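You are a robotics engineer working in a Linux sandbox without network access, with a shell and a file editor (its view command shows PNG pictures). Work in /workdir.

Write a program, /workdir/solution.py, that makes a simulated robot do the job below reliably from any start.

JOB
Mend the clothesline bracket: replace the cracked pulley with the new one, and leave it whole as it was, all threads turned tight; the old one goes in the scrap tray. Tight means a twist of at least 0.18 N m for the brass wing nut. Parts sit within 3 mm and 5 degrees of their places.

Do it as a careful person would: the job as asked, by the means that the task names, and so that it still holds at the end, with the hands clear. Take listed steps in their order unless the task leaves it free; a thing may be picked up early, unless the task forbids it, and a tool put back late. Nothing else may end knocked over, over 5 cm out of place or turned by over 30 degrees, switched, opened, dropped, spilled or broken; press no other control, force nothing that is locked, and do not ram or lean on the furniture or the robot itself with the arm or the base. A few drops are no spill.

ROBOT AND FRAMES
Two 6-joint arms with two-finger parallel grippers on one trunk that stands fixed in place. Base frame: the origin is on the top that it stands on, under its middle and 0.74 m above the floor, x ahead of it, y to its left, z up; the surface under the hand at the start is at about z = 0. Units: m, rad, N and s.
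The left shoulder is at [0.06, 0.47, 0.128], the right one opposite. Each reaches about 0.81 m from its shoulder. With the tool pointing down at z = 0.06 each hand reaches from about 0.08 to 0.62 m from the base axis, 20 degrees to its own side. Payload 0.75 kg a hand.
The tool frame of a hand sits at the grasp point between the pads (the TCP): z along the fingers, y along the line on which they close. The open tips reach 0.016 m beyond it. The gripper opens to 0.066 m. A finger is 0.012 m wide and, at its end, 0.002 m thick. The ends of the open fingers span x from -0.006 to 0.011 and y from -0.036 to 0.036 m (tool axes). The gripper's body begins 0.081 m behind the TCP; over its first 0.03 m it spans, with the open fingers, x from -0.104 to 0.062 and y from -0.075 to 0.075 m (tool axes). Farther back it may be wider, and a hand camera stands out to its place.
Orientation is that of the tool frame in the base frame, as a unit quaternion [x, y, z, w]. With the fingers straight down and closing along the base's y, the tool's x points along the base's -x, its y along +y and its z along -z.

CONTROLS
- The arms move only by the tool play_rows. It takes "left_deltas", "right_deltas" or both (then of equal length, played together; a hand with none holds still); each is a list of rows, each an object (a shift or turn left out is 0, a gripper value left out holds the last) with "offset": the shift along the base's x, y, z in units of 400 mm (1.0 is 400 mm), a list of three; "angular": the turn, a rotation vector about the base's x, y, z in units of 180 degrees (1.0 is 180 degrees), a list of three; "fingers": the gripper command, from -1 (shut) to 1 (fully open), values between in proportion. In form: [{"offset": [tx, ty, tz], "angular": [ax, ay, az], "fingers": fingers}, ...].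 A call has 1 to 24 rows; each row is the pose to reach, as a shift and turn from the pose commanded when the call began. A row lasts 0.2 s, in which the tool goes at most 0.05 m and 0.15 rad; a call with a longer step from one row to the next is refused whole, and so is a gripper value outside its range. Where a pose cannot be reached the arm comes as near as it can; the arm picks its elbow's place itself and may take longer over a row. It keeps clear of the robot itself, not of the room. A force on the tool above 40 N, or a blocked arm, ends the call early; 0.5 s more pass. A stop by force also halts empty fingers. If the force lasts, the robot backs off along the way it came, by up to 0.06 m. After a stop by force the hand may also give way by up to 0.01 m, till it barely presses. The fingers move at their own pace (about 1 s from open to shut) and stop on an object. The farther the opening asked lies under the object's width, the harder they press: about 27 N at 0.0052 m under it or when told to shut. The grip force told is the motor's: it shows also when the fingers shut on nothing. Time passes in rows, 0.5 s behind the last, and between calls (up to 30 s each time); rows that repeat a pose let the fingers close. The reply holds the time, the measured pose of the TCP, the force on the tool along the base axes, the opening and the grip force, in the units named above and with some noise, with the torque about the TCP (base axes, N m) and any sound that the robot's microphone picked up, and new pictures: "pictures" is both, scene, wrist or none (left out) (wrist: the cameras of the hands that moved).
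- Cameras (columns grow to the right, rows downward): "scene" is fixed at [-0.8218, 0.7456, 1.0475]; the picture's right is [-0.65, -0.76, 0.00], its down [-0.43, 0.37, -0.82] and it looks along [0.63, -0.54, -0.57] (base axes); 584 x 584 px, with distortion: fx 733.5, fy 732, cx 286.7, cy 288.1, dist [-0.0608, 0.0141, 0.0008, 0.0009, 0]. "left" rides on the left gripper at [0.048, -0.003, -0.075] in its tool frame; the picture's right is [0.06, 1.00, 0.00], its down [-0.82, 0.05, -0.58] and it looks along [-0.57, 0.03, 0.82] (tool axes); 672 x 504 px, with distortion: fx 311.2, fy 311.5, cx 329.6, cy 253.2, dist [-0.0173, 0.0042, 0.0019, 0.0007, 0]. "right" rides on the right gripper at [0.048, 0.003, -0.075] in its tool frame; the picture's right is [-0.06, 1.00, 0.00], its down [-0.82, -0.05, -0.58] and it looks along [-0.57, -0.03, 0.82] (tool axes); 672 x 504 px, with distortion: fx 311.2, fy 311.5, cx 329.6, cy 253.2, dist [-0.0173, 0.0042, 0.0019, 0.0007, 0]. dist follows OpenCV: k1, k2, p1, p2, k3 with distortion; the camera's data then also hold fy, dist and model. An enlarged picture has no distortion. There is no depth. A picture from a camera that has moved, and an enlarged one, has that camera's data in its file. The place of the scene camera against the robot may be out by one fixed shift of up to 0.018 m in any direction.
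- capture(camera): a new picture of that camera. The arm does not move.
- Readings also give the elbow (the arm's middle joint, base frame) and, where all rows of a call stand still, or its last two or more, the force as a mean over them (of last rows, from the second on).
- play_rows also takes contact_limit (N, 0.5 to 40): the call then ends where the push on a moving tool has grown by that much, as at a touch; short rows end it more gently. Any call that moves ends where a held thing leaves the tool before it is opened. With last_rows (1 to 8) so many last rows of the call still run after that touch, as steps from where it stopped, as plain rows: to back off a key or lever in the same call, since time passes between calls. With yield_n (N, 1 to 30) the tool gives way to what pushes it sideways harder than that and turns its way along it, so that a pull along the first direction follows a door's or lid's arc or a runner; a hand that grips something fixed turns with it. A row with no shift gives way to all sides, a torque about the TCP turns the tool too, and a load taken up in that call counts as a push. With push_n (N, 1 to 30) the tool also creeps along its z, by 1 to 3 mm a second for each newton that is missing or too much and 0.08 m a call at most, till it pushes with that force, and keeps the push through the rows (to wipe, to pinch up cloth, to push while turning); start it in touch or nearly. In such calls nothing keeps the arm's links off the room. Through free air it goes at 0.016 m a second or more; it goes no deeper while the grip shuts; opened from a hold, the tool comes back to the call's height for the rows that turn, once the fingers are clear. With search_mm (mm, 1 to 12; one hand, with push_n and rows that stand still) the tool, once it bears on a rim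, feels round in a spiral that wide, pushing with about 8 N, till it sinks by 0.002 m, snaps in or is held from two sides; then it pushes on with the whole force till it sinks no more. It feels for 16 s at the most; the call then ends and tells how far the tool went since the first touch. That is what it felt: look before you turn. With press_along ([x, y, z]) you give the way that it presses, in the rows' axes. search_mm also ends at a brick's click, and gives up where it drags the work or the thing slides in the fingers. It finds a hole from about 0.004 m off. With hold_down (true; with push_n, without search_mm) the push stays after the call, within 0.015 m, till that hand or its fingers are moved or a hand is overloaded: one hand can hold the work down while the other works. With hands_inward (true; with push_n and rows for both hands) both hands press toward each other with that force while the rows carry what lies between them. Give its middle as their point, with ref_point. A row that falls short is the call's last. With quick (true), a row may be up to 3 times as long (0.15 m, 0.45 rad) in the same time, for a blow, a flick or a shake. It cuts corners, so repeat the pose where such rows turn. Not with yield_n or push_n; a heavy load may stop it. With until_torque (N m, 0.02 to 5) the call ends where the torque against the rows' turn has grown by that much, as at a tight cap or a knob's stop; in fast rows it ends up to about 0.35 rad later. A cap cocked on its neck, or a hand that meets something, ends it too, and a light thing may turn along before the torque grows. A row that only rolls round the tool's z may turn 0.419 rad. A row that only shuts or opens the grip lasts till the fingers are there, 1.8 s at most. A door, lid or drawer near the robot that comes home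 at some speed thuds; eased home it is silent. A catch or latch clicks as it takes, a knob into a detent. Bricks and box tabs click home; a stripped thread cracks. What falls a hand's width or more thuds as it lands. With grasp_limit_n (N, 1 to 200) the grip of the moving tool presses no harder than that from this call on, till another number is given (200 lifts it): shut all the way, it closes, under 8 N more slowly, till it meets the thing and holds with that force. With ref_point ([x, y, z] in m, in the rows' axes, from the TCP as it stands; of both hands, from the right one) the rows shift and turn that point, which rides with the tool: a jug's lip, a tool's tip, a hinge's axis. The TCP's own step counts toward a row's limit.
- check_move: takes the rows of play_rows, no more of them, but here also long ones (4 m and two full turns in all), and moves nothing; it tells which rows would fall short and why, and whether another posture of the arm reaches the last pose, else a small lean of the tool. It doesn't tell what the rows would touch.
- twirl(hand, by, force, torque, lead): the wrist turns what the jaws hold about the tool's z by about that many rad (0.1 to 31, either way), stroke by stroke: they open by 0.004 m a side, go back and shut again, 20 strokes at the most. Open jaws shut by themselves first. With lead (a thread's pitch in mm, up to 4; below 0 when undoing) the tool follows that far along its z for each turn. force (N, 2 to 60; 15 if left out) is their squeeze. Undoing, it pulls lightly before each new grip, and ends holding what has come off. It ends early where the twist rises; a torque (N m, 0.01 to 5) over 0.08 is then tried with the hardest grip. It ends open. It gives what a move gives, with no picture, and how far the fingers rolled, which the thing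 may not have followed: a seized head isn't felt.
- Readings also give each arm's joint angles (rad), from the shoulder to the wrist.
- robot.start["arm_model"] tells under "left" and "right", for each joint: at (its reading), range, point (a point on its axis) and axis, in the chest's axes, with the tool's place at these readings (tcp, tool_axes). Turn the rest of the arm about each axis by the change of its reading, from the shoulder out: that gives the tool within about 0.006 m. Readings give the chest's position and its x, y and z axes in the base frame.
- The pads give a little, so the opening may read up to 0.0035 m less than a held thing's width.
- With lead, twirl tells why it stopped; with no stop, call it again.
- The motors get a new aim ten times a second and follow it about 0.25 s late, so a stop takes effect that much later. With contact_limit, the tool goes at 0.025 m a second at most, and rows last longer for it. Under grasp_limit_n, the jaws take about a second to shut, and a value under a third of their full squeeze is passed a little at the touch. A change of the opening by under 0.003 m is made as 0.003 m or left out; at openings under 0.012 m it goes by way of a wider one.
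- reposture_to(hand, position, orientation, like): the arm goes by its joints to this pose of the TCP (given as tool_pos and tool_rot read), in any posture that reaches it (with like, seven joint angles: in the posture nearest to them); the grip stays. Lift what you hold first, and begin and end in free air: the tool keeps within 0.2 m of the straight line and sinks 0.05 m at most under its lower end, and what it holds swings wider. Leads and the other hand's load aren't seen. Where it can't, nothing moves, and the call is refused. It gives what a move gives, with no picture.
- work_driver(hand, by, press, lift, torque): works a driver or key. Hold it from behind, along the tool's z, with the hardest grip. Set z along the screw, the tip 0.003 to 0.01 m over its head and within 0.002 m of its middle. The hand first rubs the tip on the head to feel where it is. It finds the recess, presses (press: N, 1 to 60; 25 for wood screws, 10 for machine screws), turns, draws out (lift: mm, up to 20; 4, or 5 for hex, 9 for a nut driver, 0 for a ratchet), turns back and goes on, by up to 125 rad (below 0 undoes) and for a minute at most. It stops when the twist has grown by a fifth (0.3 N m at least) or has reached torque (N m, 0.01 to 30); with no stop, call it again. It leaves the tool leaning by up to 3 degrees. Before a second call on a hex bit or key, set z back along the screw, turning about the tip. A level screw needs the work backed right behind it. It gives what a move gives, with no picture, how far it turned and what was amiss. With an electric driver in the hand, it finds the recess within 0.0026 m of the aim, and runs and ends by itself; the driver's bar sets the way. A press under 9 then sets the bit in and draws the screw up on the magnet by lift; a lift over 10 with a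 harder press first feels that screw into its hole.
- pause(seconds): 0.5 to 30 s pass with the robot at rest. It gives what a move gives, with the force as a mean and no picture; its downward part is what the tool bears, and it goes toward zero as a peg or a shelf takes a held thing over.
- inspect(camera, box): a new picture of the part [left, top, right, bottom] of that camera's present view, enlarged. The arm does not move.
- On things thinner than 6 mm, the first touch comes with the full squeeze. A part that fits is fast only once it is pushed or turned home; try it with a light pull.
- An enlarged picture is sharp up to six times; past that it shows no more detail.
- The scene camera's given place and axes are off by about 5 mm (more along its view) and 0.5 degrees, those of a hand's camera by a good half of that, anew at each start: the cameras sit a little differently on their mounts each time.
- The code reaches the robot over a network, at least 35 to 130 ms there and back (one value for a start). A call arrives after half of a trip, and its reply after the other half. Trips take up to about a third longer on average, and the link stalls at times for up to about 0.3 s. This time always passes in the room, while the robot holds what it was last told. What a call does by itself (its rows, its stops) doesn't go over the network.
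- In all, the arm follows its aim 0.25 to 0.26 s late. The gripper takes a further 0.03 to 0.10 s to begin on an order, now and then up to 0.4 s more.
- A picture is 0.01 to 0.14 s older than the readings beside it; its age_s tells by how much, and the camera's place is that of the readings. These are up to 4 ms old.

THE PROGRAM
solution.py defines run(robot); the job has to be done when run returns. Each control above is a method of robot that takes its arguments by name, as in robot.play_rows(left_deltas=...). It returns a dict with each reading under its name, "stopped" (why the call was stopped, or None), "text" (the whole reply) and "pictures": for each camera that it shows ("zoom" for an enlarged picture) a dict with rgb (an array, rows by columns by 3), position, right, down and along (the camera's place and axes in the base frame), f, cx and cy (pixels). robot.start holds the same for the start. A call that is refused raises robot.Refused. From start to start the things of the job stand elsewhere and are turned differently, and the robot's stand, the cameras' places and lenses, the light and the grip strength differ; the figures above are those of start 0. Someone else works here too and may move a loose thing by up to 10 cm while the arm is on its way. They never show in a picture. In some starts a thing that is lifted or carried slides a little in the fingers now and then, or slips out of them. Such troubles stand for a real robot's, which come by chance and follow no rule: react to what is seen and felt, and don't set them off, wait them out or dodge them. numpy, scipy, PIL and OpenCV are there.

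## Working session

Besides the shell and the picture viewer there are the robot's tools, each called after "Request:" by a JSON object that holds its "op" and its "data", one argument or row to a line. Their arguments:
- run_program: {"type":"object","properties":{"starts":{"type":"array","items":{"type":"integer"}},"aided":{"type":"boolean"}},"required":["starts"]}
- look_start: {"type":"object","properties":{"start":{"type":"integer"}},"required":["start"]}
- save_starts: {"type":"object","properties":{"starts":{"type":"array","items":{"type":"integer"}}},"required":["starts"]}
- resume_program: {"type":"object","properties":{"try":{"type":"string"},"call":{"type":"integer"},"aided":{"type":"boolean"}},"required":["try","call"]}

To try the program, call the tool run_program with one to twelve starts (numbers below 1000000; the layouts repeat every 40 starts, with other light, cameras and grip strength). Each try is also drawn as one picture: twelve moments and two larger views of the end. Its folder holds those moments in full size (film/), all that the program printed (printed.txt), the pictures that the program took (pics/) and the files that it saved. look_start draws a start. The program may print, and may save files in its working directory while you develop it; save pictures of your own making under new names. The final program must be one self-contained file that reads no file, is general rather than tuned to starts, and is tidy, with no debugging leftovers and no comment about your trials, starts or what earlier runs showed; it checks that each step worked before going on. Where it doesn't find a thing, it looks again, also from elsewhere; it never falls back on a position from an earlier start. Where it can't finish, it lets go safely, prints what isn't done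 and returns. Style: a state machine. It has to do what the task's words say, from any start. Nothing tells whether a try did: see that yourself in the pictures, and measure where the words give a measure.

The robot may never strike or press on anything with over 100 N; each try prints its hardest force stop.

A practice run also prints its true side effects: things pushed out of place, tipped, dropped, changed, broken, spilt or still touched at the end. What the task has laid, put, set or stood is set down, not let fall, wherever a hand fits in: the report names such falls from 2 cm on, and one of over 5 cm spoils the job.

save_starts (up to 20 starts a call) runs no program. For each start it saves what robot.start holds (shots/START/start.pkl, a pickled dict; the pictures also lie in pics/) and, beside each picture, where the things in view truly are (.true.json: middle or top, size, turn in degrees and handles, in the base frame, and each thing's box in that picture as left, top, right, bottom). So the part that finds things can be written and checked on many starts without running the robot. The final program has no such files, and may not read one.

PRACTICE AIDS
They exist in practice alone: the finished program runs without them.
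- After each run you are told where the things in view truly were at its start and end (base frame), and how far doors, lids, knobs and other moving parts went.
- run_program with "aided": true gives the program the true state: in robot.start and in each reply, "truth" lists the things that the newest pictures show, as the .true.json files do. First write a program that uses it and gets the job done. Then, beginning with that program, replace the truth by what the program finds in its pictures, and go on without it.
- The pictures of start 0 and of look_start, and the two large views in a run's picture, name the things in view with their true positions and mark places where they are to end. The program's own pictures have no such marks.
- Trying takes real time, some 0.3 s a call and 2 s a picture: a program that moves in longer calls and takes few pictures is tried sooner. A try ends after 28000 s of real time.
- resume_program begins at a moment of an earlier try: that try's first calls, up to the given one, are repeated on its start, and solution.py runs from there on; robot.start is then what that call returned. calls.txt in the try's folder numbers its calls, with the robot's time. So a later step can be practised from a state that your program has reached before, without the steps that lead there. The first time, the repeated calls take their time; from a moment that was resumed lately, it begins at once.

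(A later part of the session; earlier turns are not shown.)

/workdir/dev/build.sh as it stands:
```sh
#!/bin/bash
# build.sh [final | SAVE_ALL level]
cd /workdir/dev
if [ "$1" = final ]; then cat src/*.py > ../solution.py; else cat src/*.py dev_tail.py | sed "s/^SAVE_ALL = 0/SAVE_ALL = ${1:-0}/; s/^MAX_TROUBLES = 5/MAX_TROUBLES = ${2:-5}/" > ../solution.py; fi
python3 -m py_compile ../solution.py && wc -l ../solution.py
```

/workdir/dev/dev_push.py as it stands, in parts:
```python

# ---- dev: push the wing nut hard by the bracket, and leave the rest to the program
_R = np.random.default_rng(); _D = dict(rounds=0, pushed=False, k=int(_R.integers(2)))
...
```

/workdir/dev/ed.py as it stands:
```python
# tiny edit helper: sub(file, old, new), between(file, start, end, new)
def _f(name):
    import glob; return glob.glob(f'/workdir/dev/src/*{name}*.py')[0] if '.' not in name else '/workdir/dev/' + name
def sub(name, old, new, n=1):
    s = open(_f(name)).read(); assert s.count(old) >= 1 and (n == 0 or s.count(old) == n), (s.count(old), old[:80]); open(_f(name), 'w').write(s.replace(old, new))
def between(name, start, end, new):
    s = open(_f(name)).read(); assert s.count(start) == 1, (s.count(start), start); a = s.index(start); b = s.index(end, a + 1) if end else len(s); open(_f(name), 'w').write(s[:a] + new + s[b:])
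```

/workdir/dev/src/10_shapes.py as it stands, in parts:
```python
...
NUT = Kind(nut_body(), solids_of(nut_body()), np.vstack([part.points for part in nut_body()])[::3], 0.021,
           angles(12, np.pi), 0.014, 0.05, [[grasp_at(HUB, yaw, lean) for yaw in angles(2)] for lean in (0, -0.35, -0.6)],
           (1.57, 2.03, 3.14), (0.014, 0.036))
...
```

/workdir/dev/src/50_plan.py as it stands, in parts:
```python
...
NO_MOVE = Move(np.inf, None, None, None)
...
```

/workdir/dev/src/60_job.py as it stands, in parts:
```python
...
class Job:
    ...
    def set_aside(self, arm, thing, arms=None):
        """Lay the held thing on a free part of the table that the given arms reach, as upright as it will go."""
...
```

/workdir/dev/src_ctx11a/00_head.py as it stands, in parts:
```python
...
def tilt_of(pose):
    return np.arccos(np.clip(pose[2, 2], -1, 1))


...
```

```bash
cd /workdir/runs; for d in 049_*; do echo "$d: $(awk '$1>100' $d/dbg.txt | grep -E '##|plan (transfer|rake)' | sed -E 's/^ *([0-9]+) +[0-9.]+ +/\1 /; s/## //; s/plan transfer (left|right) ([0-9.]+) \[[^]]*\] y-?[0-9]+ t(-?[0-9]+).*/T\2,\3/; s/plan rake (left|right) ([0-9.]+).*/R\2/; s/plan transfer none.*/T-/; s/plan rake none.*/R-/; s/^[0-9]+ (T|R)/\1/; s/^[0-9]+ find.*/f/; s/^[0-9]+ unscrew \[.*/\nU/; s/^[0-9]+ PUSHED.*/P/; s/(mount|lay_aside) \[(-?[0-9]+)\.[0-9], (-?[0-9]+)\.[0-9], (-?[0-9]+)\.[0-9]\] yaw /\1(\2,\3,\4)/; s/the wing nut//; s/(fell short).*/short/' | tr '\n' ' ' | sed 's/ U/\n   U/g')"; done | cut -c1-330
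```

```text
049_start1: P f 215 mount(-6,50,0)-23 T- R5.96 f 239 mount(-9,79,0)-69 T0.57,0 
   U 308 unscrew: the right arm short 
   U P f 362 mount(-12,47,0)88 T1.35,-20 425 mount:  does not go on f 448 mount(-26,104,0)-89 T0.00,0 
049_start12: P f 201 mount(33,42,0)76 T2.33,-34 
   U P f 317 mount(31,52,0)47 T10.72,-34 R3.85 f 351 lay_aside(29,118,11)38 T5.08,-41 R- 388 mount(14,138,-4)8 T0.10,-0 406 mount:  is not where it was f 429 mount(55,216,0)3 T2.77,-34 455 mount: the fingers missed  (opening 0.0000) f 466 mount(53,213,0)3 T5.28,-34 R2.30 f 513 lay_aside(8,175,7)-9 T2.66,-41 533 lay_aside:  is no
049_start13: P f 193 lay_aside(-57,39,21)89 T- R14.83 f 220 mount(-56,105,0)88 T0.17,0 
   U P f 313 mount(-87,123,0)-0 T0.08,-0 
   U 366 unscrew: the left arm short 
   U 380 unscrew: the left arm short 
   U P f 433 mount(-83,61,0)-82 T3.80,0 448 mount(-15,75,0)-82 T2.97,0 
049_start15: 201 unscrew:  slipped in the fingers f 222 decide: the left arm short f 233 mount(7,-118,0)86 T0.05,0 
   U 298 unscrew: the left arm short 
   U 315 unscrew: the left arm short 
   U P f 374 mount(-8,-59,-0)-67 T2.12,-19 428 mount:  does not go on 436 recover:  slipped in the fingers 
049_start20: P f 205 mount(28,56,0)89 T0.74,-20 
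   U P f 306 mount(4,36,0)88 T3.54,-20 
   U P f 403 mount(24,71,0)-3 T24.29,-20 R0.73 f 433 mount(17,146,0)52 T0.04,0 
049_start22: P f 202 mount(120,86,0)-33 T2.46,0 
   U P f 302 mount(162,143,0)-0 T0.12,-0 
   U P f 404 mount(123,110,0)-80 T0.14,0 418 lay_aside(211,416,21)54 T- R- 418 lay_aside: no hand can get at  f 457 mount(105,41,0)-80 T- R16.10 f 483 lay_aside(103,69,22)-65 T11.92,-27 R2.94 f 520 mount(134,142,0)81 T0.11,0 
049_start23: P f 200 mount(-158,-112,0)-69 T0.03,0 
   U P f 308 mount(-165,-121,0)90 T0.01,0 
   U P f 402 mount(-157,-112,0)-68 T0.03,0 
   U P f 496 mount(-155,-111,0)-66 T0.03,0 
049_start24: 173 NO PUSH 173 mount(-247,-22,-0)-90 T0.04,-0 
   U P f 271 mount(-163,-31,0)78 T- R- 271 mount: no hand can get at  f 285 mount(-162,-32,0)79 T- R- 285 mount: no hand can get at  f 299 mount(-163,-32,0)78 T- R- 299 mount: no hand can get at  f 313 mount(-162,-32,0)78 T- R- 313 mount: no hand can get at  f 327 mount(-162,-31,0)77 T- R- 327 mount: no hand can get at  f 341 mo
049_start25: P f 228 mount(49,-57,0)-88 T0.91,-20 
   U P f 334 mount(52,-61,0)-86 T3.27,0 
   U P f 445 mount(72,-59,0)3 T- R3.37 f 479 mount(79,-129,0)7 T0.14,0 
049_start26: P f 213 mount(124,103,0)-72 T0.18,0 
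   U P f 310 mount(102,51,0)-45 T9.30,-34 R5.80 f 344 lay_aside(88,110,6)-44 T2.18,-41 365 lay_aside: the fingers missed  (opening 0.0123) f 375 mount(87,101,0)-63 T0.27,0 
   U P f 494 mount(98,49,0)70 T10.89,0 R7.84 f 535 lay_aside(107,118,11)85 T1.93,-41 
049_start28: P f 198 mount(41,-71,0)-4 T15.48,-20 R1.69 f 232 lay_aside(18,-135,8)-89 T3.69,-41 248 lay_aside(11,-129,18)89 T3.37,-41 272 lay_aside: the fingers missed  (opening 0.0125) f 287 mount(8,-137,0)-58 T0.21,0 
   U P f 377 mount(-10,53,0)-75 T1.25,-20 
   U P f 487 mount(5,53,0)-81 T0.94,-20 
049_start8: P f 191 mount(-45,48,0)-20 T- R5.31 f 215 lay_aside(-37,95,10)-24 T5.50,-41 R- 250 mount(-55,118,-3)-12 T0.18,-0 
   U 313 unscrew: the right arm short 
   U P f 363 mount(-46,55,0)-82 T1.20,-20 
   U P f 458 mount(-31,37,0)-59 T13.89,-34 R23.72 480 mount: the right hand bears on something f 491 mount(-30,38,0)-58 T16.30,-20 R22.42 503 mount: the right arm short f 513 mount(-30,38,0)-58 T16.87,-34 R22.39 561 mount:  does not go on 
```

```bash
cd /workdir/runs; f() { echo "== $1"; awk -v a=$2 -v b=$3 '$1>=a && $1<=b' $1/dbg.txt | grep -E 'hold|offset|plan put|play|##' | grep -v 'contact_limit.: 1}' | sed -E "s/^ *([0-9]+) +[0-9.]+ +/\1 /; s/hold wing nut //; s/\['[0-9./', ]*\]//" | cut -c1-170 | head -$4; }; f 049_start1 374 430 30; f 049_start15 386 437 8
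```

```text
== 049_start1
380 play right 9 {'contact_limit': 22} [130.6, -118.9, 58.4] F [0.9, 0.9, -3.1] Tz 0.03 w 0.0132 
381 True  [4.4, -0.1, 19.7] y180 t-22.3 w 0.0132 at [129.0, -116.1, 37.3] y-3 t2.1 TRUE [132.0, -121.0, 51.0] y177 t2 err [-2.7, 5.1, -3.2]
382 plan put right 4.73 [191.1, -12.8, 107.9] y-90 t-22.3 [0. 0. 1.] 0.1s
387 True  [4.1, -0.3, 20.5] y180 t-22.0 w 0.0132 at [190.0, -6.7, 136.9] y91 t1.4 TRUE [195.0, -13.0, 149.0] y-90 t2 err [-4.7, 6.4, -1.6]
387 offset [-0.8, 2.5, 48.9]
391 True  [4.4, -0.2, 20.0] y180 t-22.4 w 0.0132 at [192.1, -11.9, 108.9] y90 t1.0 TRUE [196.0, -18.0, 120.0] y-90 t1 err [-3.8, 6.3, -0.6]
391 offset [1.3, -2.7, 20.9]
395 True  [4.5, -0.2, 19.8] y180 t-22.5 w 0.0132 at [190.4, -7.6, 111.0] y91 t0.3 TRUE [195.0, -14.0, 122.0] y-90 t2 err [-4.6, 6.4, -0.5]
395 offset [-0.4, 1.7, 23.0]
399 True  [4.5, -0.1, 19.8] y180 t-22.3 w 0.0132 at [192.5, -10.6, 108.2] y90 t0.3 TRUE [197.0, -17.0, 120.0] y-90 t1 err [-4.4, 6.4, -1.3]
399 offset [1.8, -1.4, 20.2]
403 True  [4.5, -0.1, 19.8] y180 t-22.4 w 0.0132 at [191.8, -9.9, 107.8] y90 t0.1 TRUE [196.0, -16.0, 119.0] y-90 t1 err [-4.2, 6.1, -0.7]
403 offset [1.0, -0.7, 19.8]
405 True  [4.5, -0.1, 19.8] y180 t-22.4 w 0.0132 at [192.7, -7.8, 105.6] y90 t0.8 TRUE [197.0, -14.0, 117.0] y-90 t2 err [-4.4, 6.1, -0.9]
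405 offset [1.9, 1.4, 17.6]
407 True  [4.5, -0.1, 19.8] y180 t-22.5 w 0.0132 at [192.2, -9.7, 101.9] y90 t0.5 TRUE [196.0, -16.0, 113.0] y-90 t2 err [-3.9, 6.2, -0.6]
407 offset [1.4, -0.5, 13.9]
409 True  [4.5, -0.2, 19.6] y180 t-22.1 w 0.0132 at [190.9, -9.6, 101.6] y91 t1.0 TRUE [195.0, -16.0, 113.0] y-90 t2 err [-4.2, 6.3, -0.9]
409 offset [0.2, -0.3, 13.6]
411 True  [4.5, -0.2, 19.9] y180 t-22.4 w 0.0132 at [190.4, -9.3, 101.2] y90 t0.6 TRUE [195.0, -16.0, 113.0] y-90 t2 err [-4.6, 6.6, -1.3]
411 offset [-0.3, -0.0, 13.2]
413 True  [4.5, -0.2, 19.9] y180 t-22.2 w 0.0132 at [190.0, -9.0, 101.0] y91 t0.8 TRUE [194.0, -16.0, 112.0] y-90 t2 err [-4.0, 6.9, -0.5]
413 offset [-0.7, 0.2, 13.0]
415 True  [4.4, -0.1, 20.0] y180 t-22.4 w 0.0132 at [190.1, -8.7, 100.8] y90 t0.7 TRUE [194.0, -15.0, 112.0] y-90 t2 err [-4.0, 6.2, -0.7]
415 offset [-0.7, 0.5, 12.8]
417 True  [4.7, -0.2, 19.4] y180 t-22.5 w 0.0132 at [190.1, -9.3, 101.1] y91 t0.7 TRUE [194.0, -16.0, 112.0] y-90 t2 err [-4.0, 6.6, -0.4]
417 offset [-0.7, -0.1, 13.1]
419 True  [4.6, -0.2, 19.6] y180 t-22.3 w 0.0132 at [189.7, -9.1, 100.7] y91 t0.8 TRUE [194.0, -16.0, 112.0] y-90 t2 err [-4.4, 6.8, -0.8]
419 offset [-1.1, 0.1, 12.7]
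421 True  [4.5, -0.1, 19.8] y180 t-22.5 w 0.0132 at [191.0, -9.4, 99.8] y90 t0.4 TRUE [195.0, -16.0, 111.0] y-90 t2 err [-4.1, 6.6, -0.7]
== 049_start15
396 play left 9 {'contact_limit': 22} [123.6, 97.7, 57.9] F [-0.6, 0.8, -4.1] Tz 0.0 w 0.0132 
397 True  [4.4, 0.1, 20.2] y1 t-20.1 w 0.0132 at [130.4, 107.0, 40.1] y-156 t1.4 TRUE [135.0, 111.0, 52.0] y23 t1 err [-4.3, -4.1, -1.4]
398 plan put left 4.40 [200.2, 14.8, 108.5] y91 t-20.1 [0. 0. 1.] 0.1s
403 True  [4.0, 0.1, 21.2] y1 t-20.4 w 0.0132 at [197.9, 7.1, 133.5] y91 t2.7 TRUE [203.0, 10.0, 145.0] y-90 t2 err [-4.7, -3.2, -1.1]
403 offset [-2.9, -4.9, 45.5]
406 True  [4.1, 0.1, 21.1] y1 t-20.5 w 0.0132 at [200.9, 12.3, 108.2] y90 t0.0 TRUE [205.0, 16.0, 120.0] y-90 t1 err [-4.1, -3.7, -1.3]
406 offset [0.2, 0.4, 20.2]
408 True  [4.1, 0.1, 21.1] y1 t-20.4 w 0.0132 at [201.9, 9.9, 104.8] y91 t1.2 TRUE [206.0, 14.0, 116.0] y-90 t2 err [-4.1, -3.9, -0.7]
```

```bash
cd /workdir/runs; f() { echo "== $1"; awk -v a=$2 -v b=$3 '$1>=a && $1<=b' $1/dbg.txt | grep -E 'follow|search|plan tr|plan rake|play|##' | grep -v 'contact_limit.: 1}' | sed -E "s/^ *([0-9]+) +[0-9.]+ +/\1 /; s/ wing nut / /; s/\['([0-9./]*)'[0-9./', ]*\]/\1/" | cut -c1-210 | head -$4; }; f 049_start12 388 470 24; cd 049_start12; ls v04[3-5]*jpg
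```

```text
== 049_start12
388 follow True 0.96/72 [154.0, -83.7, -4.9] y97 t0.6 d [-1.5, 0.0, -7.2] tool [-46.7, -4.3, 60.4] TRUE [159.0, -85.0, 11.0] y-83 t0 err [-4.9, 1.3, -5.4]
388 ## mount [14.6, 138.2, -4.9] yaw 8
399 plan transfer right 0.10 [153.9, -81.4, 15.1] y-83 t-0.6 [0. 0. 1.] 0.5s
404 follow True 0.96/69 [154.8, -78.3, -2.4] y97 t0.5 d [0.8, 5.4, 2.5] tool [-3.7, -0.7, 97.7] TRUE [159.0, -85.0, 11.0] y-83 t0 err [-4.3, 6.7, -2.9]
406 follow False 0.00/0 [154.8, -78.3, -2.4] y97 t0.5 d [0.0, 0.0, 0.0] tool [-0.7, -0.3, 48.5] TRUE [81.0, -48.0, 11.0] y-87 t0 err [73.7, -30.3, -2.9]
406 search False table 0.00/0 [154.8, -78.3, -2.4] y97 t0.5 TRUE [81.0, -48.0, 11.0] y-87 t0 err [73.7, -30.3, -2.9]
406 ## mount: the is not where it was
408 ## find [20.0, 137.4, -2.4] yaw 8
412 search False None 0.23/9 [154.8, -78.3, -2.4] y97 t0.5 TRUE [81.0, -48.0, 11.0] y-87 t0 err [73.7, -30.3, -2.9]
412 follow False 0.00/0 [154.8, -78.3, -2.4] y97 t0.5 d [0.0, 0.0, 0.0] tool [3.7, 9.9, 193.9] TRUE [81.0, -48.0, 11.0] y-87 t0 err [73.7, -30.3, -2.9]
416 search False None 0.12/6 [154.8, -78.3, -2.4] y97 t0.5 TRUE [81.0, -48.0, 11.0] y-87 t0 err [73.7, -30.3, -2.9]
416 follow False 0.00/0 [154.8, -78.3, -2.4] y97 t0.5 d [0.0, 0.0, 0.0] tool [22.5, -72.2, 208.2] TRUE [81.0, -48.0, 11.0] y-87 t0 err [73.7, -30.3, -2.9]
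420 search False None 0.23/7 [154.8, -78.3, -2.4] y97 t0.5 TRUE [81.0, -48.0, 11.0] y-87 t0 err [73.7, -30.3, -2.9]
420 follow False 0.00/0 [154.8, -78.3, -2.4] y97 t0.5 d [0.0, 0.0, 0.0] tool [26.8, 104.4, 200.6] TRUE [81.0, -48.0, 11.0] y-87 t0 err [73.7, -30.3, -2.9]
424 search True table 0.38/18 [73.4, -43.9, 0.0] y93 t0.0 TRUE [81.0, -48.0, 11.0] y-87 t0 err [-7.6, 4.1, -0.5]
429 search True table 0.11/9 [75.4, -41.0, 0.0] y92 t0.0 TRUE [81.0, -48.0, 11.0] y-87 t0 err [-5.6, 7.0, -0.5]
429 ## mount [55.1, 216.7, 0.0] yaw 3
433 plan transfer right 2.77 [75.5, -45.9, 19.2] y-88 t-34.4 [0. 0. 1.] 0.3s
439 play right 17 {} [62.6, -41.0, 66.1] F [-0.8, 0.8, 2.3] Tz 0.01 w 0.05 ["right hand out of reach, approached as far as the arm can: row 3 (row 3: the arm would meet the robot's body; "]
440 play right 16 {} [62.6, -41.2, 65.8] F [-0.2, 0.2, 2.7] Tz -0.02 w 0.05 ["right hand out of reach, approached as far as the arm can: row 1 (row 1: the arm would meet the robot's body; "]
441 play right 16 {} [62.6, -41.3, 65.6] F [-0.5, 0.1, 1.8] Tz -0.05 w 0.05 ["right hand out of reach, approached as far as the arm can: row 1 (row 1: the arm would meet the robot's body; "]
442 follow True 0.16/16 [81.6, -38.3, 6.4] y91 t0.5 d [6.2, 2.7, 6.4] tool [31.1, -4.1, 58.4] TRUE [81.0, -48.0, 11.0] y-87 t0 err [0.5, 9.7, 5.9]
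443 play right 17 {} [62.7, -41.4, 65.2] F [-0.5, -0.8, 2.1] Tz -0.01 w 0.05 ["right hand out of reach, approached as far as the arm can: row 1 (row 1: the arm would meet the robot's body; "]
444 play right 17 {} [62.7, -41.5, 65.1] F [-0.4, 0.5, 2.5] Tz -0.05 w 0.05 ["right hand out of reach, approached as far as the arm can: row 1 (row 1: the arm would meet the robot's body; "]
v0442_follow.jpg
v0446_follow.jpg
v0450_follow.jpg
v0454_follow.jpg
```

```bash
cd /workdir/dev; python3 - <<'E'
from ed import sub, between
sub('job', """            if move is NO_MOVE:
                self.set_aside(arm, thing, self.arms)
            else:
""", """            # A wing nut goes on its stud from an upright hand only, so after a leaning pick it is taken afresh.
            if move is NO_MOVE or thing.kind is NUT and thing.slant > 0.25:
                self.set_aside(arm, thing, self.arms)
            else:
""")
sub('job', """            if np.pi - tilt_of(thing.in_hand) > 0.25 and thing is not room.new:""", """            if thing.slant > 0.25 and thing is not room.new:""")
sub('room', """    def seen_at(self, pose):""", """    @property
    def slant(self):
        \"\"\"How far the fingers that hold it lean against its own upright.\"\"\"
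        return np.pi - tilt_of(self.in_hand)

    def seen_at(self, pose):""")
E
sed -n '/^def tilt_of/,+2p' src/00_head.py; awk 'length>132' src/*.py; ./build.sh 1 8; rm -rf src_ctx11b; cp -r src src_ctx11b; diff src_ctx11a/50_plan.py src/50_plan.py | grep '^>' 
```

```text
def tilt_of(pose):
    return np.arccos(np.clip(pose[2, 2], -1, 1))

1837 ../solution.py
>         self.in_vain = []       # the hand's poses that have not got hold of the present thing
> 
>     def effort(self, move):
>         """What a move costs for being awkward, or for having failed already."""
>         failures = sum(np.linalg.norm(gap(move.pose, pose) * np.repeat([1, 0.03], 3)) < 0.007 for pose in self.in_vain)
>         return 3 * failures + max(move.arm.strain(shifted(move.pose, move.way * step)) for step in (0, HOVER))
>         options = [move._replace(cost=move.cost + self.effort(move)) for move in options]
>                 *np.outer(np.arange(0, 0.1, 0.015), move.way), shift / 2, shift, shift + UP * 0.05)]), [thing])
>     def open_height(self, move, opening):
>         """How far back along the move's way the fingers have room to stand so far apart."""
>         hand, heights = apply(move.pose, hand_points(opening)), np.arange(0.03, 0.13, 0.01)
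>         space = self.room.distances(np.array([hand + move.way * height for height in heights]), self.room.things, False)
>         return max(heights[space.min(axis=1) < 0.006] + 0.01, default=heights[0])
> 
>         leaning = 8 * (np.pi - tilt_of(in_hand)) * (seated and thing.kind is NUT)
>         options = [move._replace(cost=move.cost + leaning + 0.1 * abs(yaw_from(arm.pose, move.pose))) for move in options]
>         # With its wings across the bracket, a wing nut is taken by fingers that stay out of the bracket's way.
>         return [(costs[k] + 0.5 * (thing.kind is NUT) * abs(np.cos(yaw_from(room.bracket, poses[k]))), poses[k])
>                 for k in np.argsort(costs)[:6 * len(yaws) + 4] if costs[k] < np.inf]
```

```bash
cd /workdir/dev; python3 - <<'E'
from ed import sub, between
sub('job', """            # A wing nut goes on its stud from an upright hand only, so after a leaning pick it is taken afresh.
            if move is NO_MOVE or thing.kind is NUT and thing.slant > 0.25:
                self.set_aside(arm, thing, self.arms)
            else:
""", """            if move is NO_MOVE:
                self.set_aside(arm, thing, self.arms)
            elif thing.kind is NUT and thing.slant > 0.25 and thing not in self.retaken:
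                # A wing nut goes on more surely from an upright hand, so it is laid in the open and taken afresh.
                self.retaken.add(thing)
                self.set_aside(arm, thing)
            else:
""")
sub('job', """        self.troubles, self.misses = Counter(), Counter()
""", """        self.troubles, self.misses, self.retaken = Counter(), Counter(), set()
""")
E
./build.sh 1 8; rm -rf src_ctx11b; cp -r src src_ctx11b
```

```text
1840 ../solution.py
```

Request:
{"op": "run_program", "data": {
  "starts": [351,353,355,356,357,361,362,365,367,368,376,382]
}}

```text
start 351: the program ran to its end; ended at 1772 s after 912 calls; force stops 0; side effects: none; picture: runs/050_start351/film.png
truly, at the start (base frame, m): pulley middle [0.195, -0.015, 0.068], turned -90.0 degrees; pulley middle [0.297, -0.059, 0.009], turned -90.0 degrees; pulley middle [0.195, -0.195, 0.068], turned -90.0 degrees; keeper bar middle [0.195, -0.105, 0.083], turned -90.0 degrees; brass wing nut middle [0.195, -0.015, 0.099], turned -90.0 degrees; brass wing nut middle [0.195, -0.195, 0.099], turned -90.0 degrees; cracked pulley middle [0.195, -0.105, 0.068], turned -90.0 degrees; scrap tray top [0.23, 0.195, 0.004], turned -86.0 degrees; scrap tray middle [0.23, 0.195, 0.014], turned -86.0 degrees; leaflet middle [0.526, -0.066, 0.133], turned -72.0 degrees
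truly, at the end (base frame, m): pulley middle [0.195, -0.015, 0.068], turned -90.0 degrees; pulley middle [0.195, -0.105, 0.068], turned -157.0 degrees; pulley middle [0.195, -0.195, 0.068], turned -90.0 degrees; keeper bar middle [0.196, -0.104, 0.083], turned -90.0 degrees; brass wing nut middle [0.195, -0.015, 0.099], turned -143.0 degrees; brass wing nut middle [0.195, -0.195, 0.099], turned -135.0 degrees; cracked pulley middle [0.232, 0.199, 0.013], turned -176.0 degrees; scrap tray top [0.229, 0.199, 0.004], turned -86.0 degrees; scrap tray middle [0.229, 0.199, 0.014], turned -86.0 degrees
912 Done: the bracket is mended.
calls 912 time 1771.1

start 353: the program ran to its end; ended at 1917 s after 948 calls; force stops 0; side effects: none; picture: runs/050_start353/film.png
truly, at the start (base frame, m): pulley middle [0.295, -0.015, 0.068], turned -90.0 degrees; pulley middle [0.214, -0.373, 0.009], turned 157.0 degrees; pulley middle [0.295, -0.195, 0.068], turned -90.0 degrees; keeper bar middle [0.295, -0.105, 0.083], turned -90.0 degrees; brass wing nut middle [0.295, -0.015, 0.099], turned -90.0 degrees; brass wing nut middle [0.295, -0.195, 0.099], turned -90.0 degrees; cracked pulley middle [0.295, -0.105, 0.068], turned -90.0 degrees; scrap tray top [0.33, 0.195, 0.004], turned -86.0 degrees; scrap tray middle [0.33, 0.195, 0.014], turned -86.0 degrees; leaflet middle [0.628, -0.004, 0.133], turned -81.0 degrees
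truly, at the end (base frame, m): pulley middle [0.295, -0.015, 0.068], turned -90.0 degrees; pulley middle [0.295, -0.105, 0.068], turned -133.0 degrees; pulley middle [0.295, -0.195, 0.068], turned -90.0 degrees; keeper bar middle [0.296, -0.104, 0.083], turned -90.0 degrees; brass wing nut middle [0.295, -0.015, 0.099], turned -129.0 degrees; brass wing nut middle [0.295, -0.195, 0.099], turned 51.0 degrees; cracked pulley middle [0.33, 0.199, 0.013], turned 3.0 degrees; scrap tray top [0.33, 0.198, 0.004], turned -86.0 degrees; scrap tray middle [0.33, 0.198, 0.014], turned -86.0 degrees
948 Done: the bracket is mended.
calls 948 time 1917.1

start 355: the program ran to its end; ended at 1831 s after 902 calls; force stops 0; side effects: none; picture: runs/050_start355/film.png
truly, at the start (base frame, m): pulley middle [0.295, -0.015, 0.068], turned -90.0 degrees; pulley middle [0.188, 0.025, 0.009], turned 173.0 degrees; pulley middle [0.295, -0.195, 0.068], turned -90.0 degrees; keeper bar middle [0.295, -0.105, 0.083], turned -90.0 degrees; brass wing nut middle [0.295, -0.015, 0.099], turned -90.0 degrees; brass wing nut middle [0.295, -0.195, 0.099], turned -90.0 degrees; cracked pulley middle [0.295, -0.105, 0.068], turned -90.0 degrees; scrap tray top [0.33, 0.195, 0.004], turned -86.0 degrees; scrap tray middle [0.33, 0.195, 0.014], turned -86.0 degrees; leaflet middle [0.59, -0.066, 0.133], turned -103.0 degrees
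truly, at the end (base frame, m): pulley middle [0.295, -0.015, 0.068], turned -90.0 degrees; pulley middle [0.295, -0.105, 0.068], turned -120.0 degrees; pulley middle [0.295, -0.195, 0.068], turned -90.0 degrees; keeper bar middle [0.295, -0.106, 0.083], turned -90.0 degrees; brass wing nut middle [0.295, -0.015, 0.099], turned 52.0 degrees; brass wing nut middle [0.295, -0.195, 0.099], turned -125.0 degrees; cracked pulley middle [0.33, 0.2, 0.013], turned 3.0 degrees; scrap tray top [0.33, 0.199, 0.004], turned -86.0 degrees; scrap tray middle [0.33, 0.199, 0.014], turned -86.0 degrees
902 Done: the bracket is mended.
calls 902 time 1830.9

start 356: the program ran to its end; ended at 1710 s after 870 calls; force stops 0; side effects: none; picture: runs/050_start356/film.png
truly, at the start (base frame, m): pulley middle [0.195, -0.015, 0.068], turned -90.0 degrees; pulley middle [0.145, -0.024, 0.009], turned 161.0 degrees; pulley middle [0.195, -0.195, 0.068], turned -90.0 degrees; keeper bar middle [0.195, -0.105, 0.083], turned -90.0 degrees; brass wing nut middle [0.195, -0.015, 0.099], turned -90.0 degrees; brass wing nut middle [0.195, -0.195, 0.099], turned -90.0 degrees; cracked pulley middle [0.195, -0.105, 0.068], turned -90.0 degrees; scrap tray top [0.23, 0.195, 0.004], turned -86.0 degrees; leaflet middle [0.507, -0.202, 0.133], turned -75.0 degrees; scrap tray middle [0.23, 0.195, 0.014], turned -86.0 degrees
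truly, at the end (base frame, m): pulley middle [0.195, -0.015, 0.068], turned -90.0 degrees; pulley middle [0.195, -0.106, 0.068], turned -108.0 degrees; pulley middle [0.195, -0.195, 0.068], turned -90.0 degrees; keeper bar middle [0.196, -0.106, 0.083], turned -90.0 degrees; brass wing nut middle [0.195, -0.015, 0.099], turned 53.0 degrees; brass wing nut middle [0.195, -0.195, 0.099], turned 33.0 degrees; cracked pulley middle [0.23, 0.196, 0.013], turned -176.0 degrees; scrap tray top [0.23, 0.195, 0.004], turned -86.0 degrees; scrap tray middle [0.23, 0.195, 0.014], turned -86.0 degrees; leaflet middle [0.507, -0.202, 0.133], turned -75.0 degrees
870 Done: the bracket is mended.
calls 870 time 1709.7

start 357: the program ran to its end; ended at 1911 s after 948 calls; force stops 0; side effects: none; picture: runs/050_start357/film.png
truly, at the start (base frame, m): pulley middle [0.295, -0.015, 0.068], turned -90.0 degrees; pulley middle [0.11, -0.001, 0.009], turned 149.0 degrees; pulley middle [0.295, -0.195, 0.068], turned -90.0 degrees; keeper bar middle [0.295, -0.105, 0.083], turned -90.0 degrees; brass wing nut middle [0.295, -0.015, 0.099], turned -90.0 degrees; brass wing nut middle [0.295, -0.195, 0.099], turned -90.0 degrees; cracked pulley middle [0.295, -0.105, 0.068], turned -90.0 degrees; scrap tray top [0.33, 0.195, 0.004], turned -86.0 degrees; scrap tray middle [0.33, 0.195, 0.014], turned -86.0 degrees; leaflet middle [0.552, -0.226, 0.133], turned -75.0 degrees
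truly, at the end (base frame, m): pulley middle [0.295, -0.015, 0.068], turned -90.0 degrees; pulley middle [0.295, -0.104, 0.068], turned -163.0 degrees; pulley middle [0.295, -0.195, 0.068], turned -90.0 degrees; keeper bar middle [0.295, -0.104, 0.083], turned -90.0 degrees; brass wing nut middle [0.295, -0.015, 0.099], turned -127.0 degrees; brass wing nut middle [0.295, -0.195, 0.099], turned -129.0 degrees; cracked pulley middle [0.33, 0.201, 0.013], turned 4.0 degrees; scrap tray top [0.329, 0.201, 0.004], turned -86.0 degrees; scrap tray middle [0.329, 0.201, 0.014], turned -86.0 degrees; leaflet middle [0.552, -0.226, 0.133], turned -75.0 degrees
948 Done: the bracket is mended.
calls 948 time 1910.3

start 361: the program ran to its end; ended at 1845 s after 900 calls; force stops 0; side effects: none; picture: runs/050_start361/film.png
truly, at the start (base frame, m): pulley middle [0.195, -0.015, 0.068], turned -90.0 degrees; pulley middle [0.233, -0.379, 0.009], turned 146.0 degrees; pulley middle [0.195, -0.195, 0.068], turned -90.0 degrees; keeper bar middle [0.195, -0.105, 0.083], turned -90.0 degrees; brass wing nut middle [0.195, -0.015, 0.099], turned -90.0 degrees; brass wing nut middle [0.195, -0.195, 0.099], turned -90.0 degrees; cracked pulley middle [0.195, -0.105, 0.068], turned -90.0 degrees; scrap tray top [0.23, 0.195, 0.004], turned -86.0 degrees; leaflet middle [0.452, -0.192, 0.133], turned -96.0 degrees; scrap tray middle [0.23, 0.195, 0.014], turned -86.0 degrees
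truly, at the end (base frame, m): pulley middle [0.195, -0.015, 0.068], turned -90.0 degrees; pulley middle [0.195, -0.105, 0.068], turned -166.0 degrees; pulley middle [0.195, -0.195, 0.068], turned -90.0 degrees; keeper bar middle [0.195, -0.105, 0.083], turned -90.0 degrees; brass wing nut middle [0.195, -0.015, 0.099], turned 33.0 degrees; brass wing nut middle [0.195, -0.195, 0.099], turned 40.0 degrees; cracked pulley middle [0.225, 0.2, 0.013], turned 176.0 degrees; scrap tray top [0.23, 0.196, 0.004], turned -86.0 degrees; scrap tray middle [0.23, 0.196, 0.014], turned -86.0 degrees; leaflet middle [0.452, -0.192, 0.133], turned -96.0 degrees
168 unscrew: the wing nut slipped in the fingers
900 Done: the bracket is mended.
calls 900 time 1845.3

start 362: the program ran to its end; ended at 1970 s after 1140 calls; force stops 0; side effects: none; picture: runs/050_start362/film.png
truly, at the start (base frame, m): pulley middle [0.195, -0.015, 0.068], turned -90.0 degrees; pulley middle [0.179, -0.377, 0.009], turned 133.0 degrees; pulley middle [0.195, -0.195, 0.068], turned -90.0 degrees; keeper bar middle [0.195, -0.105, 0.083], turned -90.0 degrees; brass wing nut middle [0.195, -0.015, 0.099], turned -90.0 degrees; brass wing nut middle [0.195, -0.195, 0.099], turned -90.0 degrees; cracked pulley middle [0.195, -0.105, 0.068], turned -90.0 degrees; scrap tray top [0.23, 0.195, 0.004], turned -86.0 degrees; leaflet middle [0.419, -0.163, 0.133], turned -83.0 degrees; scrap tray middle [0.23, 0.195, 0.014], turned -86.0 degrees
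truly, at the end (base frame, m): pulley middle [0.195, -0.015, 0.068], turned -90.0 degrees; pulley middle [0.196, -0.105, 0.068], turned -4.0 degrees; pulley middle [0.195, -0.195, 0.068], turned -90.0 degrees; keeper bar middle [0.194, -0.104, 0.083], turned -90.0 degrees; brass wing nut middle [0.195, -0.015, 0.099], turned -128.0 degrees; brass wing nut middle [0.195, -0.195, 0.099], turned 39.0 degrees; cracked pulley middle [0.227, 0.198, 0.013], turned -177.0 degrees; scrap tray top [0.23, 0.195, 0.004], turned -86.0 degrees; scrap tray middle [0.23, 0.195, 0.014], turned -86.0 degrees; leaflet middle [0.419, -0.163, 0.133], turned -83.0 degrees
384 scrap: the cracked pulley is not where it was
524 find: the cracked pulley is not in sight
684 find: the cracked pulley is not in sight
1140 Not done: the cracked pulley is not in the scrap tray
calls 1140 time 1969.8

start 365: the program ran to its end; ended at 1808 s after 882 calls; force stops 0; side effects: none; picture: runs/050_start365/film.png
truly, at the start (base frame, m): pulley middle [0.195, -0.015, 0.068], turned -90.0 degrees; pulley middle [0.312, -0.244, 0.009], turned 135.0 degrees; pulley middle [0.195, -0.195, 0.068], turned -90.0 degrees; keeper bar middle [0.195, -0.105, 0.083], turned -90.0 degrees; brass wing nut middle [0.195, -0.015, 0.099], turned -90.0 degrees; brass wing nut middle [0.195, -0.195, 0.099], turned -90.0 degrees; cracked pulley middle [0.195, -0.105, 0.068], turned -90.0 degrees; scrap tray top [0.23, 0.195, 0.004], turned -86.0 degrees; leaflet middle [0.487, 0.026, 0.133], turned -85.0 degrees; scrap tray middle [0.23, 0.195, 0.014], turned -86.0 degrees
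truly, at the end (base frame, m): pulley middle [0.195, -0.015, 0.068], turned -90.0 degrees; pulley middle [0.195, -0.105, 0.068], turned 46.0 degrees; pulley middle [0.195, -0.195, 0.068], turned -90.0 degrees; keeper bar middle [0.195, -0.106, 0.083], turned -90.0 degrees; brass wing nut middle [0.195, -0.015, 0.099], turned -130.0 degrees; brass wing nut middle [0.195, -0.195, 0.099], turned -132.0 degrees; cracked pulley middle [0.23, 0.192, 0.013], turned -176.0 degrees; scrap tray top [0.23, 0.195, 0.004], turned -86.0 degrees; scrap tray middle [0.23, 0.195, 0.014], turned -86.0 degrees
356 lay_aside: the keeper bar is not where it was
882 Done: the bracket is mended.
calls 882 time 1807.5

start 367: the program ran to its end; ended at 1771 s after 896 calls; force stops 0; side effects: none; picture: runs/050_start367/film.png
truly, at the start (base frame, m): pulley middle [0.195, -0.015, 0.068], turned -90.0 degrees; pulley middle [0.171, -0.364, 0.009], turned 41.0 degrees; pulley middle [0.195, -0.195, 0.068], turned -90.0 degrees; keeper bar middle [0.195, -0.105, 0.083], turned -90.0 degrees; brass wing nut middle [0.195, -0.015, 0.099], turned -90.0 degrees; brass wing nut middle [0.195, -0.195, 0.099], turned -90.0 degrees; cracked pulley middle [0.195, -0.105, 0.068], turned -90.0 degrees; scrap tray top [0.23, 0.195, 0.004], turned -86.0 degrees; scrap tray middle [0.23, 0.195, 0.014], turned -86.0 degrees; leaflet middle [0.52, -0.047, 0.133], turned -106.0 degrees
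truly, at the end (base frame, m): pulley middle [0.195, -0.015, 0.068], turned -90.0 degrees; pulley middle [0.195, -0.104, 0.068], turned -93.0 degrees; pulley middle [0.195, -0.195, 0.068], turned -90.0 degrees; keeper bar middle [0.195, -0.106, 0.083], turned -90.0 degrees; brass wing nut middle [0.195, -0.015, 0.099], turned -145.0 degrees; brass wing nut middle [0.195, -0.195, 0.099], turned 52.0 degrees; cracked pulley middle [0.228, 0.201, 0.013], turned 178.0 degrees; scrap tray top [0.23, 0.199, 0.004], turned -86.0 degrees; scrap tray middle [0.23, 0.199, 0.014], turned -86.0 degrees
166 unscrew: the wing nut slipped in the fingers
896 Done: the bracket is mended.
calls 896 time 1770.5

start 368: the program ran to its end; ended at 1829 s after 935 calls; force stops 0; side effects: none; picture: runs/050_start368/film.png
truly, at the start (base frame, m): pulley middle [0.195, -0.015, 0.068], turned -90.0 degrees; pulley middle [0.068, -0.257, 0.009], turned 135.0 degrees; pulley middle [0.195, -0.195, 0.068], turned -90.0 degrees; keeper bar middle [0.195, -0.105, 0.083], turned -90.0 degrees; brass wing nut middle [0.195, -0.015, 0.099], turned -90.0 degrees; brass wing nut middle [0.195, -0.195, 0.099], turned -90.0 degrees; cracked pulley middle [0.195, -0.105, 0.068], turned -90.0 degrees; scrap tray top [0.23, 0.195, 0.004], turned -86.0 degrees; leaflet middle [0.432, -0.155, 0.133], turned -69.0 degrees; scrap tray middle [0.23, 0.195, 0.014], turned -86.0 degrees
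truly, at the end (base frame, m): pulley middle [0.195, -0.015, 0.068], turned -90.0 degrees; pulley middle [0.195, -0.105, 0.068], turned 47.0 degrees; pulley middle [0.195, -0.195, 0.068], turned -90.0 degrees; keeper bar middle [0.195, -0.106, 0.083], turned -90.0 degrees; brass wing nut middle [0.195, -0.015, 0.099], turned 98.0 degrees; brass wing nut middle [0.195, -0.195, 0.099], turned 36.0 degrees; cracked pulley middle [0.231, 0.198, 0.013], turned -176.0 degrees; scrap tray top [0.23, 0.195, 0.004], turned -86.0 degrees; scrap tray middle [0.23, 0.195, 0.014], turned -86.0 degrees; leaflet middle [0.432, -0.155, 0.133], turned -69.0 degrees
453 mount: the keeper bar slipped in the fingers
480 mount: the keeper bar slipped in the fingers
935 Done: the bracket is mended.
calls 935 time 1828.8

start 376: the program ran to its end; ended at 1771 s after 859 calls; force stops 0; side effects: none; picture: runs/050_start376/film.png
truly, at the start (base frame, m): pulley middle [0.195, -0.015, 0.068], turned -90.0 degrees; pulley middle [0.247, -0.375, 0.009], turned 115.0 degrees; pulley middle [0.195, -0.195, 0.068], turned -90.0 degrees; keeper bar middle [0.195, -0.105, 0.083], turned -90.0 degrees; brass wing nut middle [0.195, -0.015, 0.099], turned -90.0 degrees; brass wing nut middle [0.195, -0.195, 0.099], turned -90.0 degrees; cracked pulley middle [0.195, -0.105, 0.068], turned -90.0 degrees; scrap tray top [0.23, 0.195, 0.004], turned -86.0 degrees; leaflet middle [0.435, -0.107, 0.133], turned -87.0 degrees; scrap tray middle [0.23, 0.195, 0.014], turned -86.0 degrees
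truly, at the end (base frame, m): pulley middle [0.195, -0.015, 0.068], turned -90.0 degrees; pulley middle [0.196, -0.105, 0.068], turned 27.0 degrees; pulley middle [0.195, -0.195, 0.068], turned -90.0 degrees; keeper bar middle [0.196, -0.106, 0.083], turned -90.0 degrees; brass wing nut middle [0.195, -0.015, 0.099], turned -125.0 degrees; brass wing nut middle [0.195, -0.195, 0.099], turned 52.0 degrees; cracked pulley middle [0.231, 0.196, 0.013], turned -176.0 degrees; scrap tray top [0.23, 0.195, 0.004], turned -86.0 degrees; scrap tray middle [0.23, 0.195, 0.014], turned -86.0 degrees; leaflet middle [0.435, -0.107, 0.133], turned -87.0 degrees
859 Done: the bracket is mended.
calls 859 time 1771.1

start 382: the program ran to its end; ended at 1739 s after 895 calls; force stops 0; side effects: none; picture: runs/050_start382/film.png
truly, at the start (base frame, m): pulley middle [0.155, -0.035, 0.068], turned 90.0 degrees; pulley middle [0.236, 0.277, 0.009], turned 1.0 degrees; pulley middle [0.155, 0.145, 0.068], turned 90.0 degrees; keeper bar middle [0.155, 0.055, 0.083], turned 90.0 degrees; brass wing nut middle [0.155, -0.035, 0.099], turned 90.0 degrees; brass wing nut middle [0.155, 0.145, 0.099], turned 90.0 degrees; cracked pulley middle [0.155, 0.055, 0.068], turned 90.0 degrees; scrap tray middle [0.134, 0.027, 0.014], turned 16.0 degrees
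truly, at the end (base frame, m): pulley middle [0.155, -0.035, 0.068], turned 90.0 degrees; pulley middle [0.155, 0.055, 0.068], turned 49.0 degrees; pulley middle [0.155, 0.145, 0.068], turned 90.0 degrees; keeper bar middle [0.155, 0.055, 0.083], turned 90.0 degrees; brass wing nut middle [0.155, -0.035, 0.099], turned 55.0 degrees; brass wing nut middle [0.155, 0.145, 0.099], turned -128.0 degrees; cracked pulley middle [0.103, 0.032, 0.013], turned 151.0 degrees; scrap tray top [0.109, 0.035, 0.004], turned 17.0 degrees
895 Done: the bracket is mended.
calls 895 time 1738.6
```

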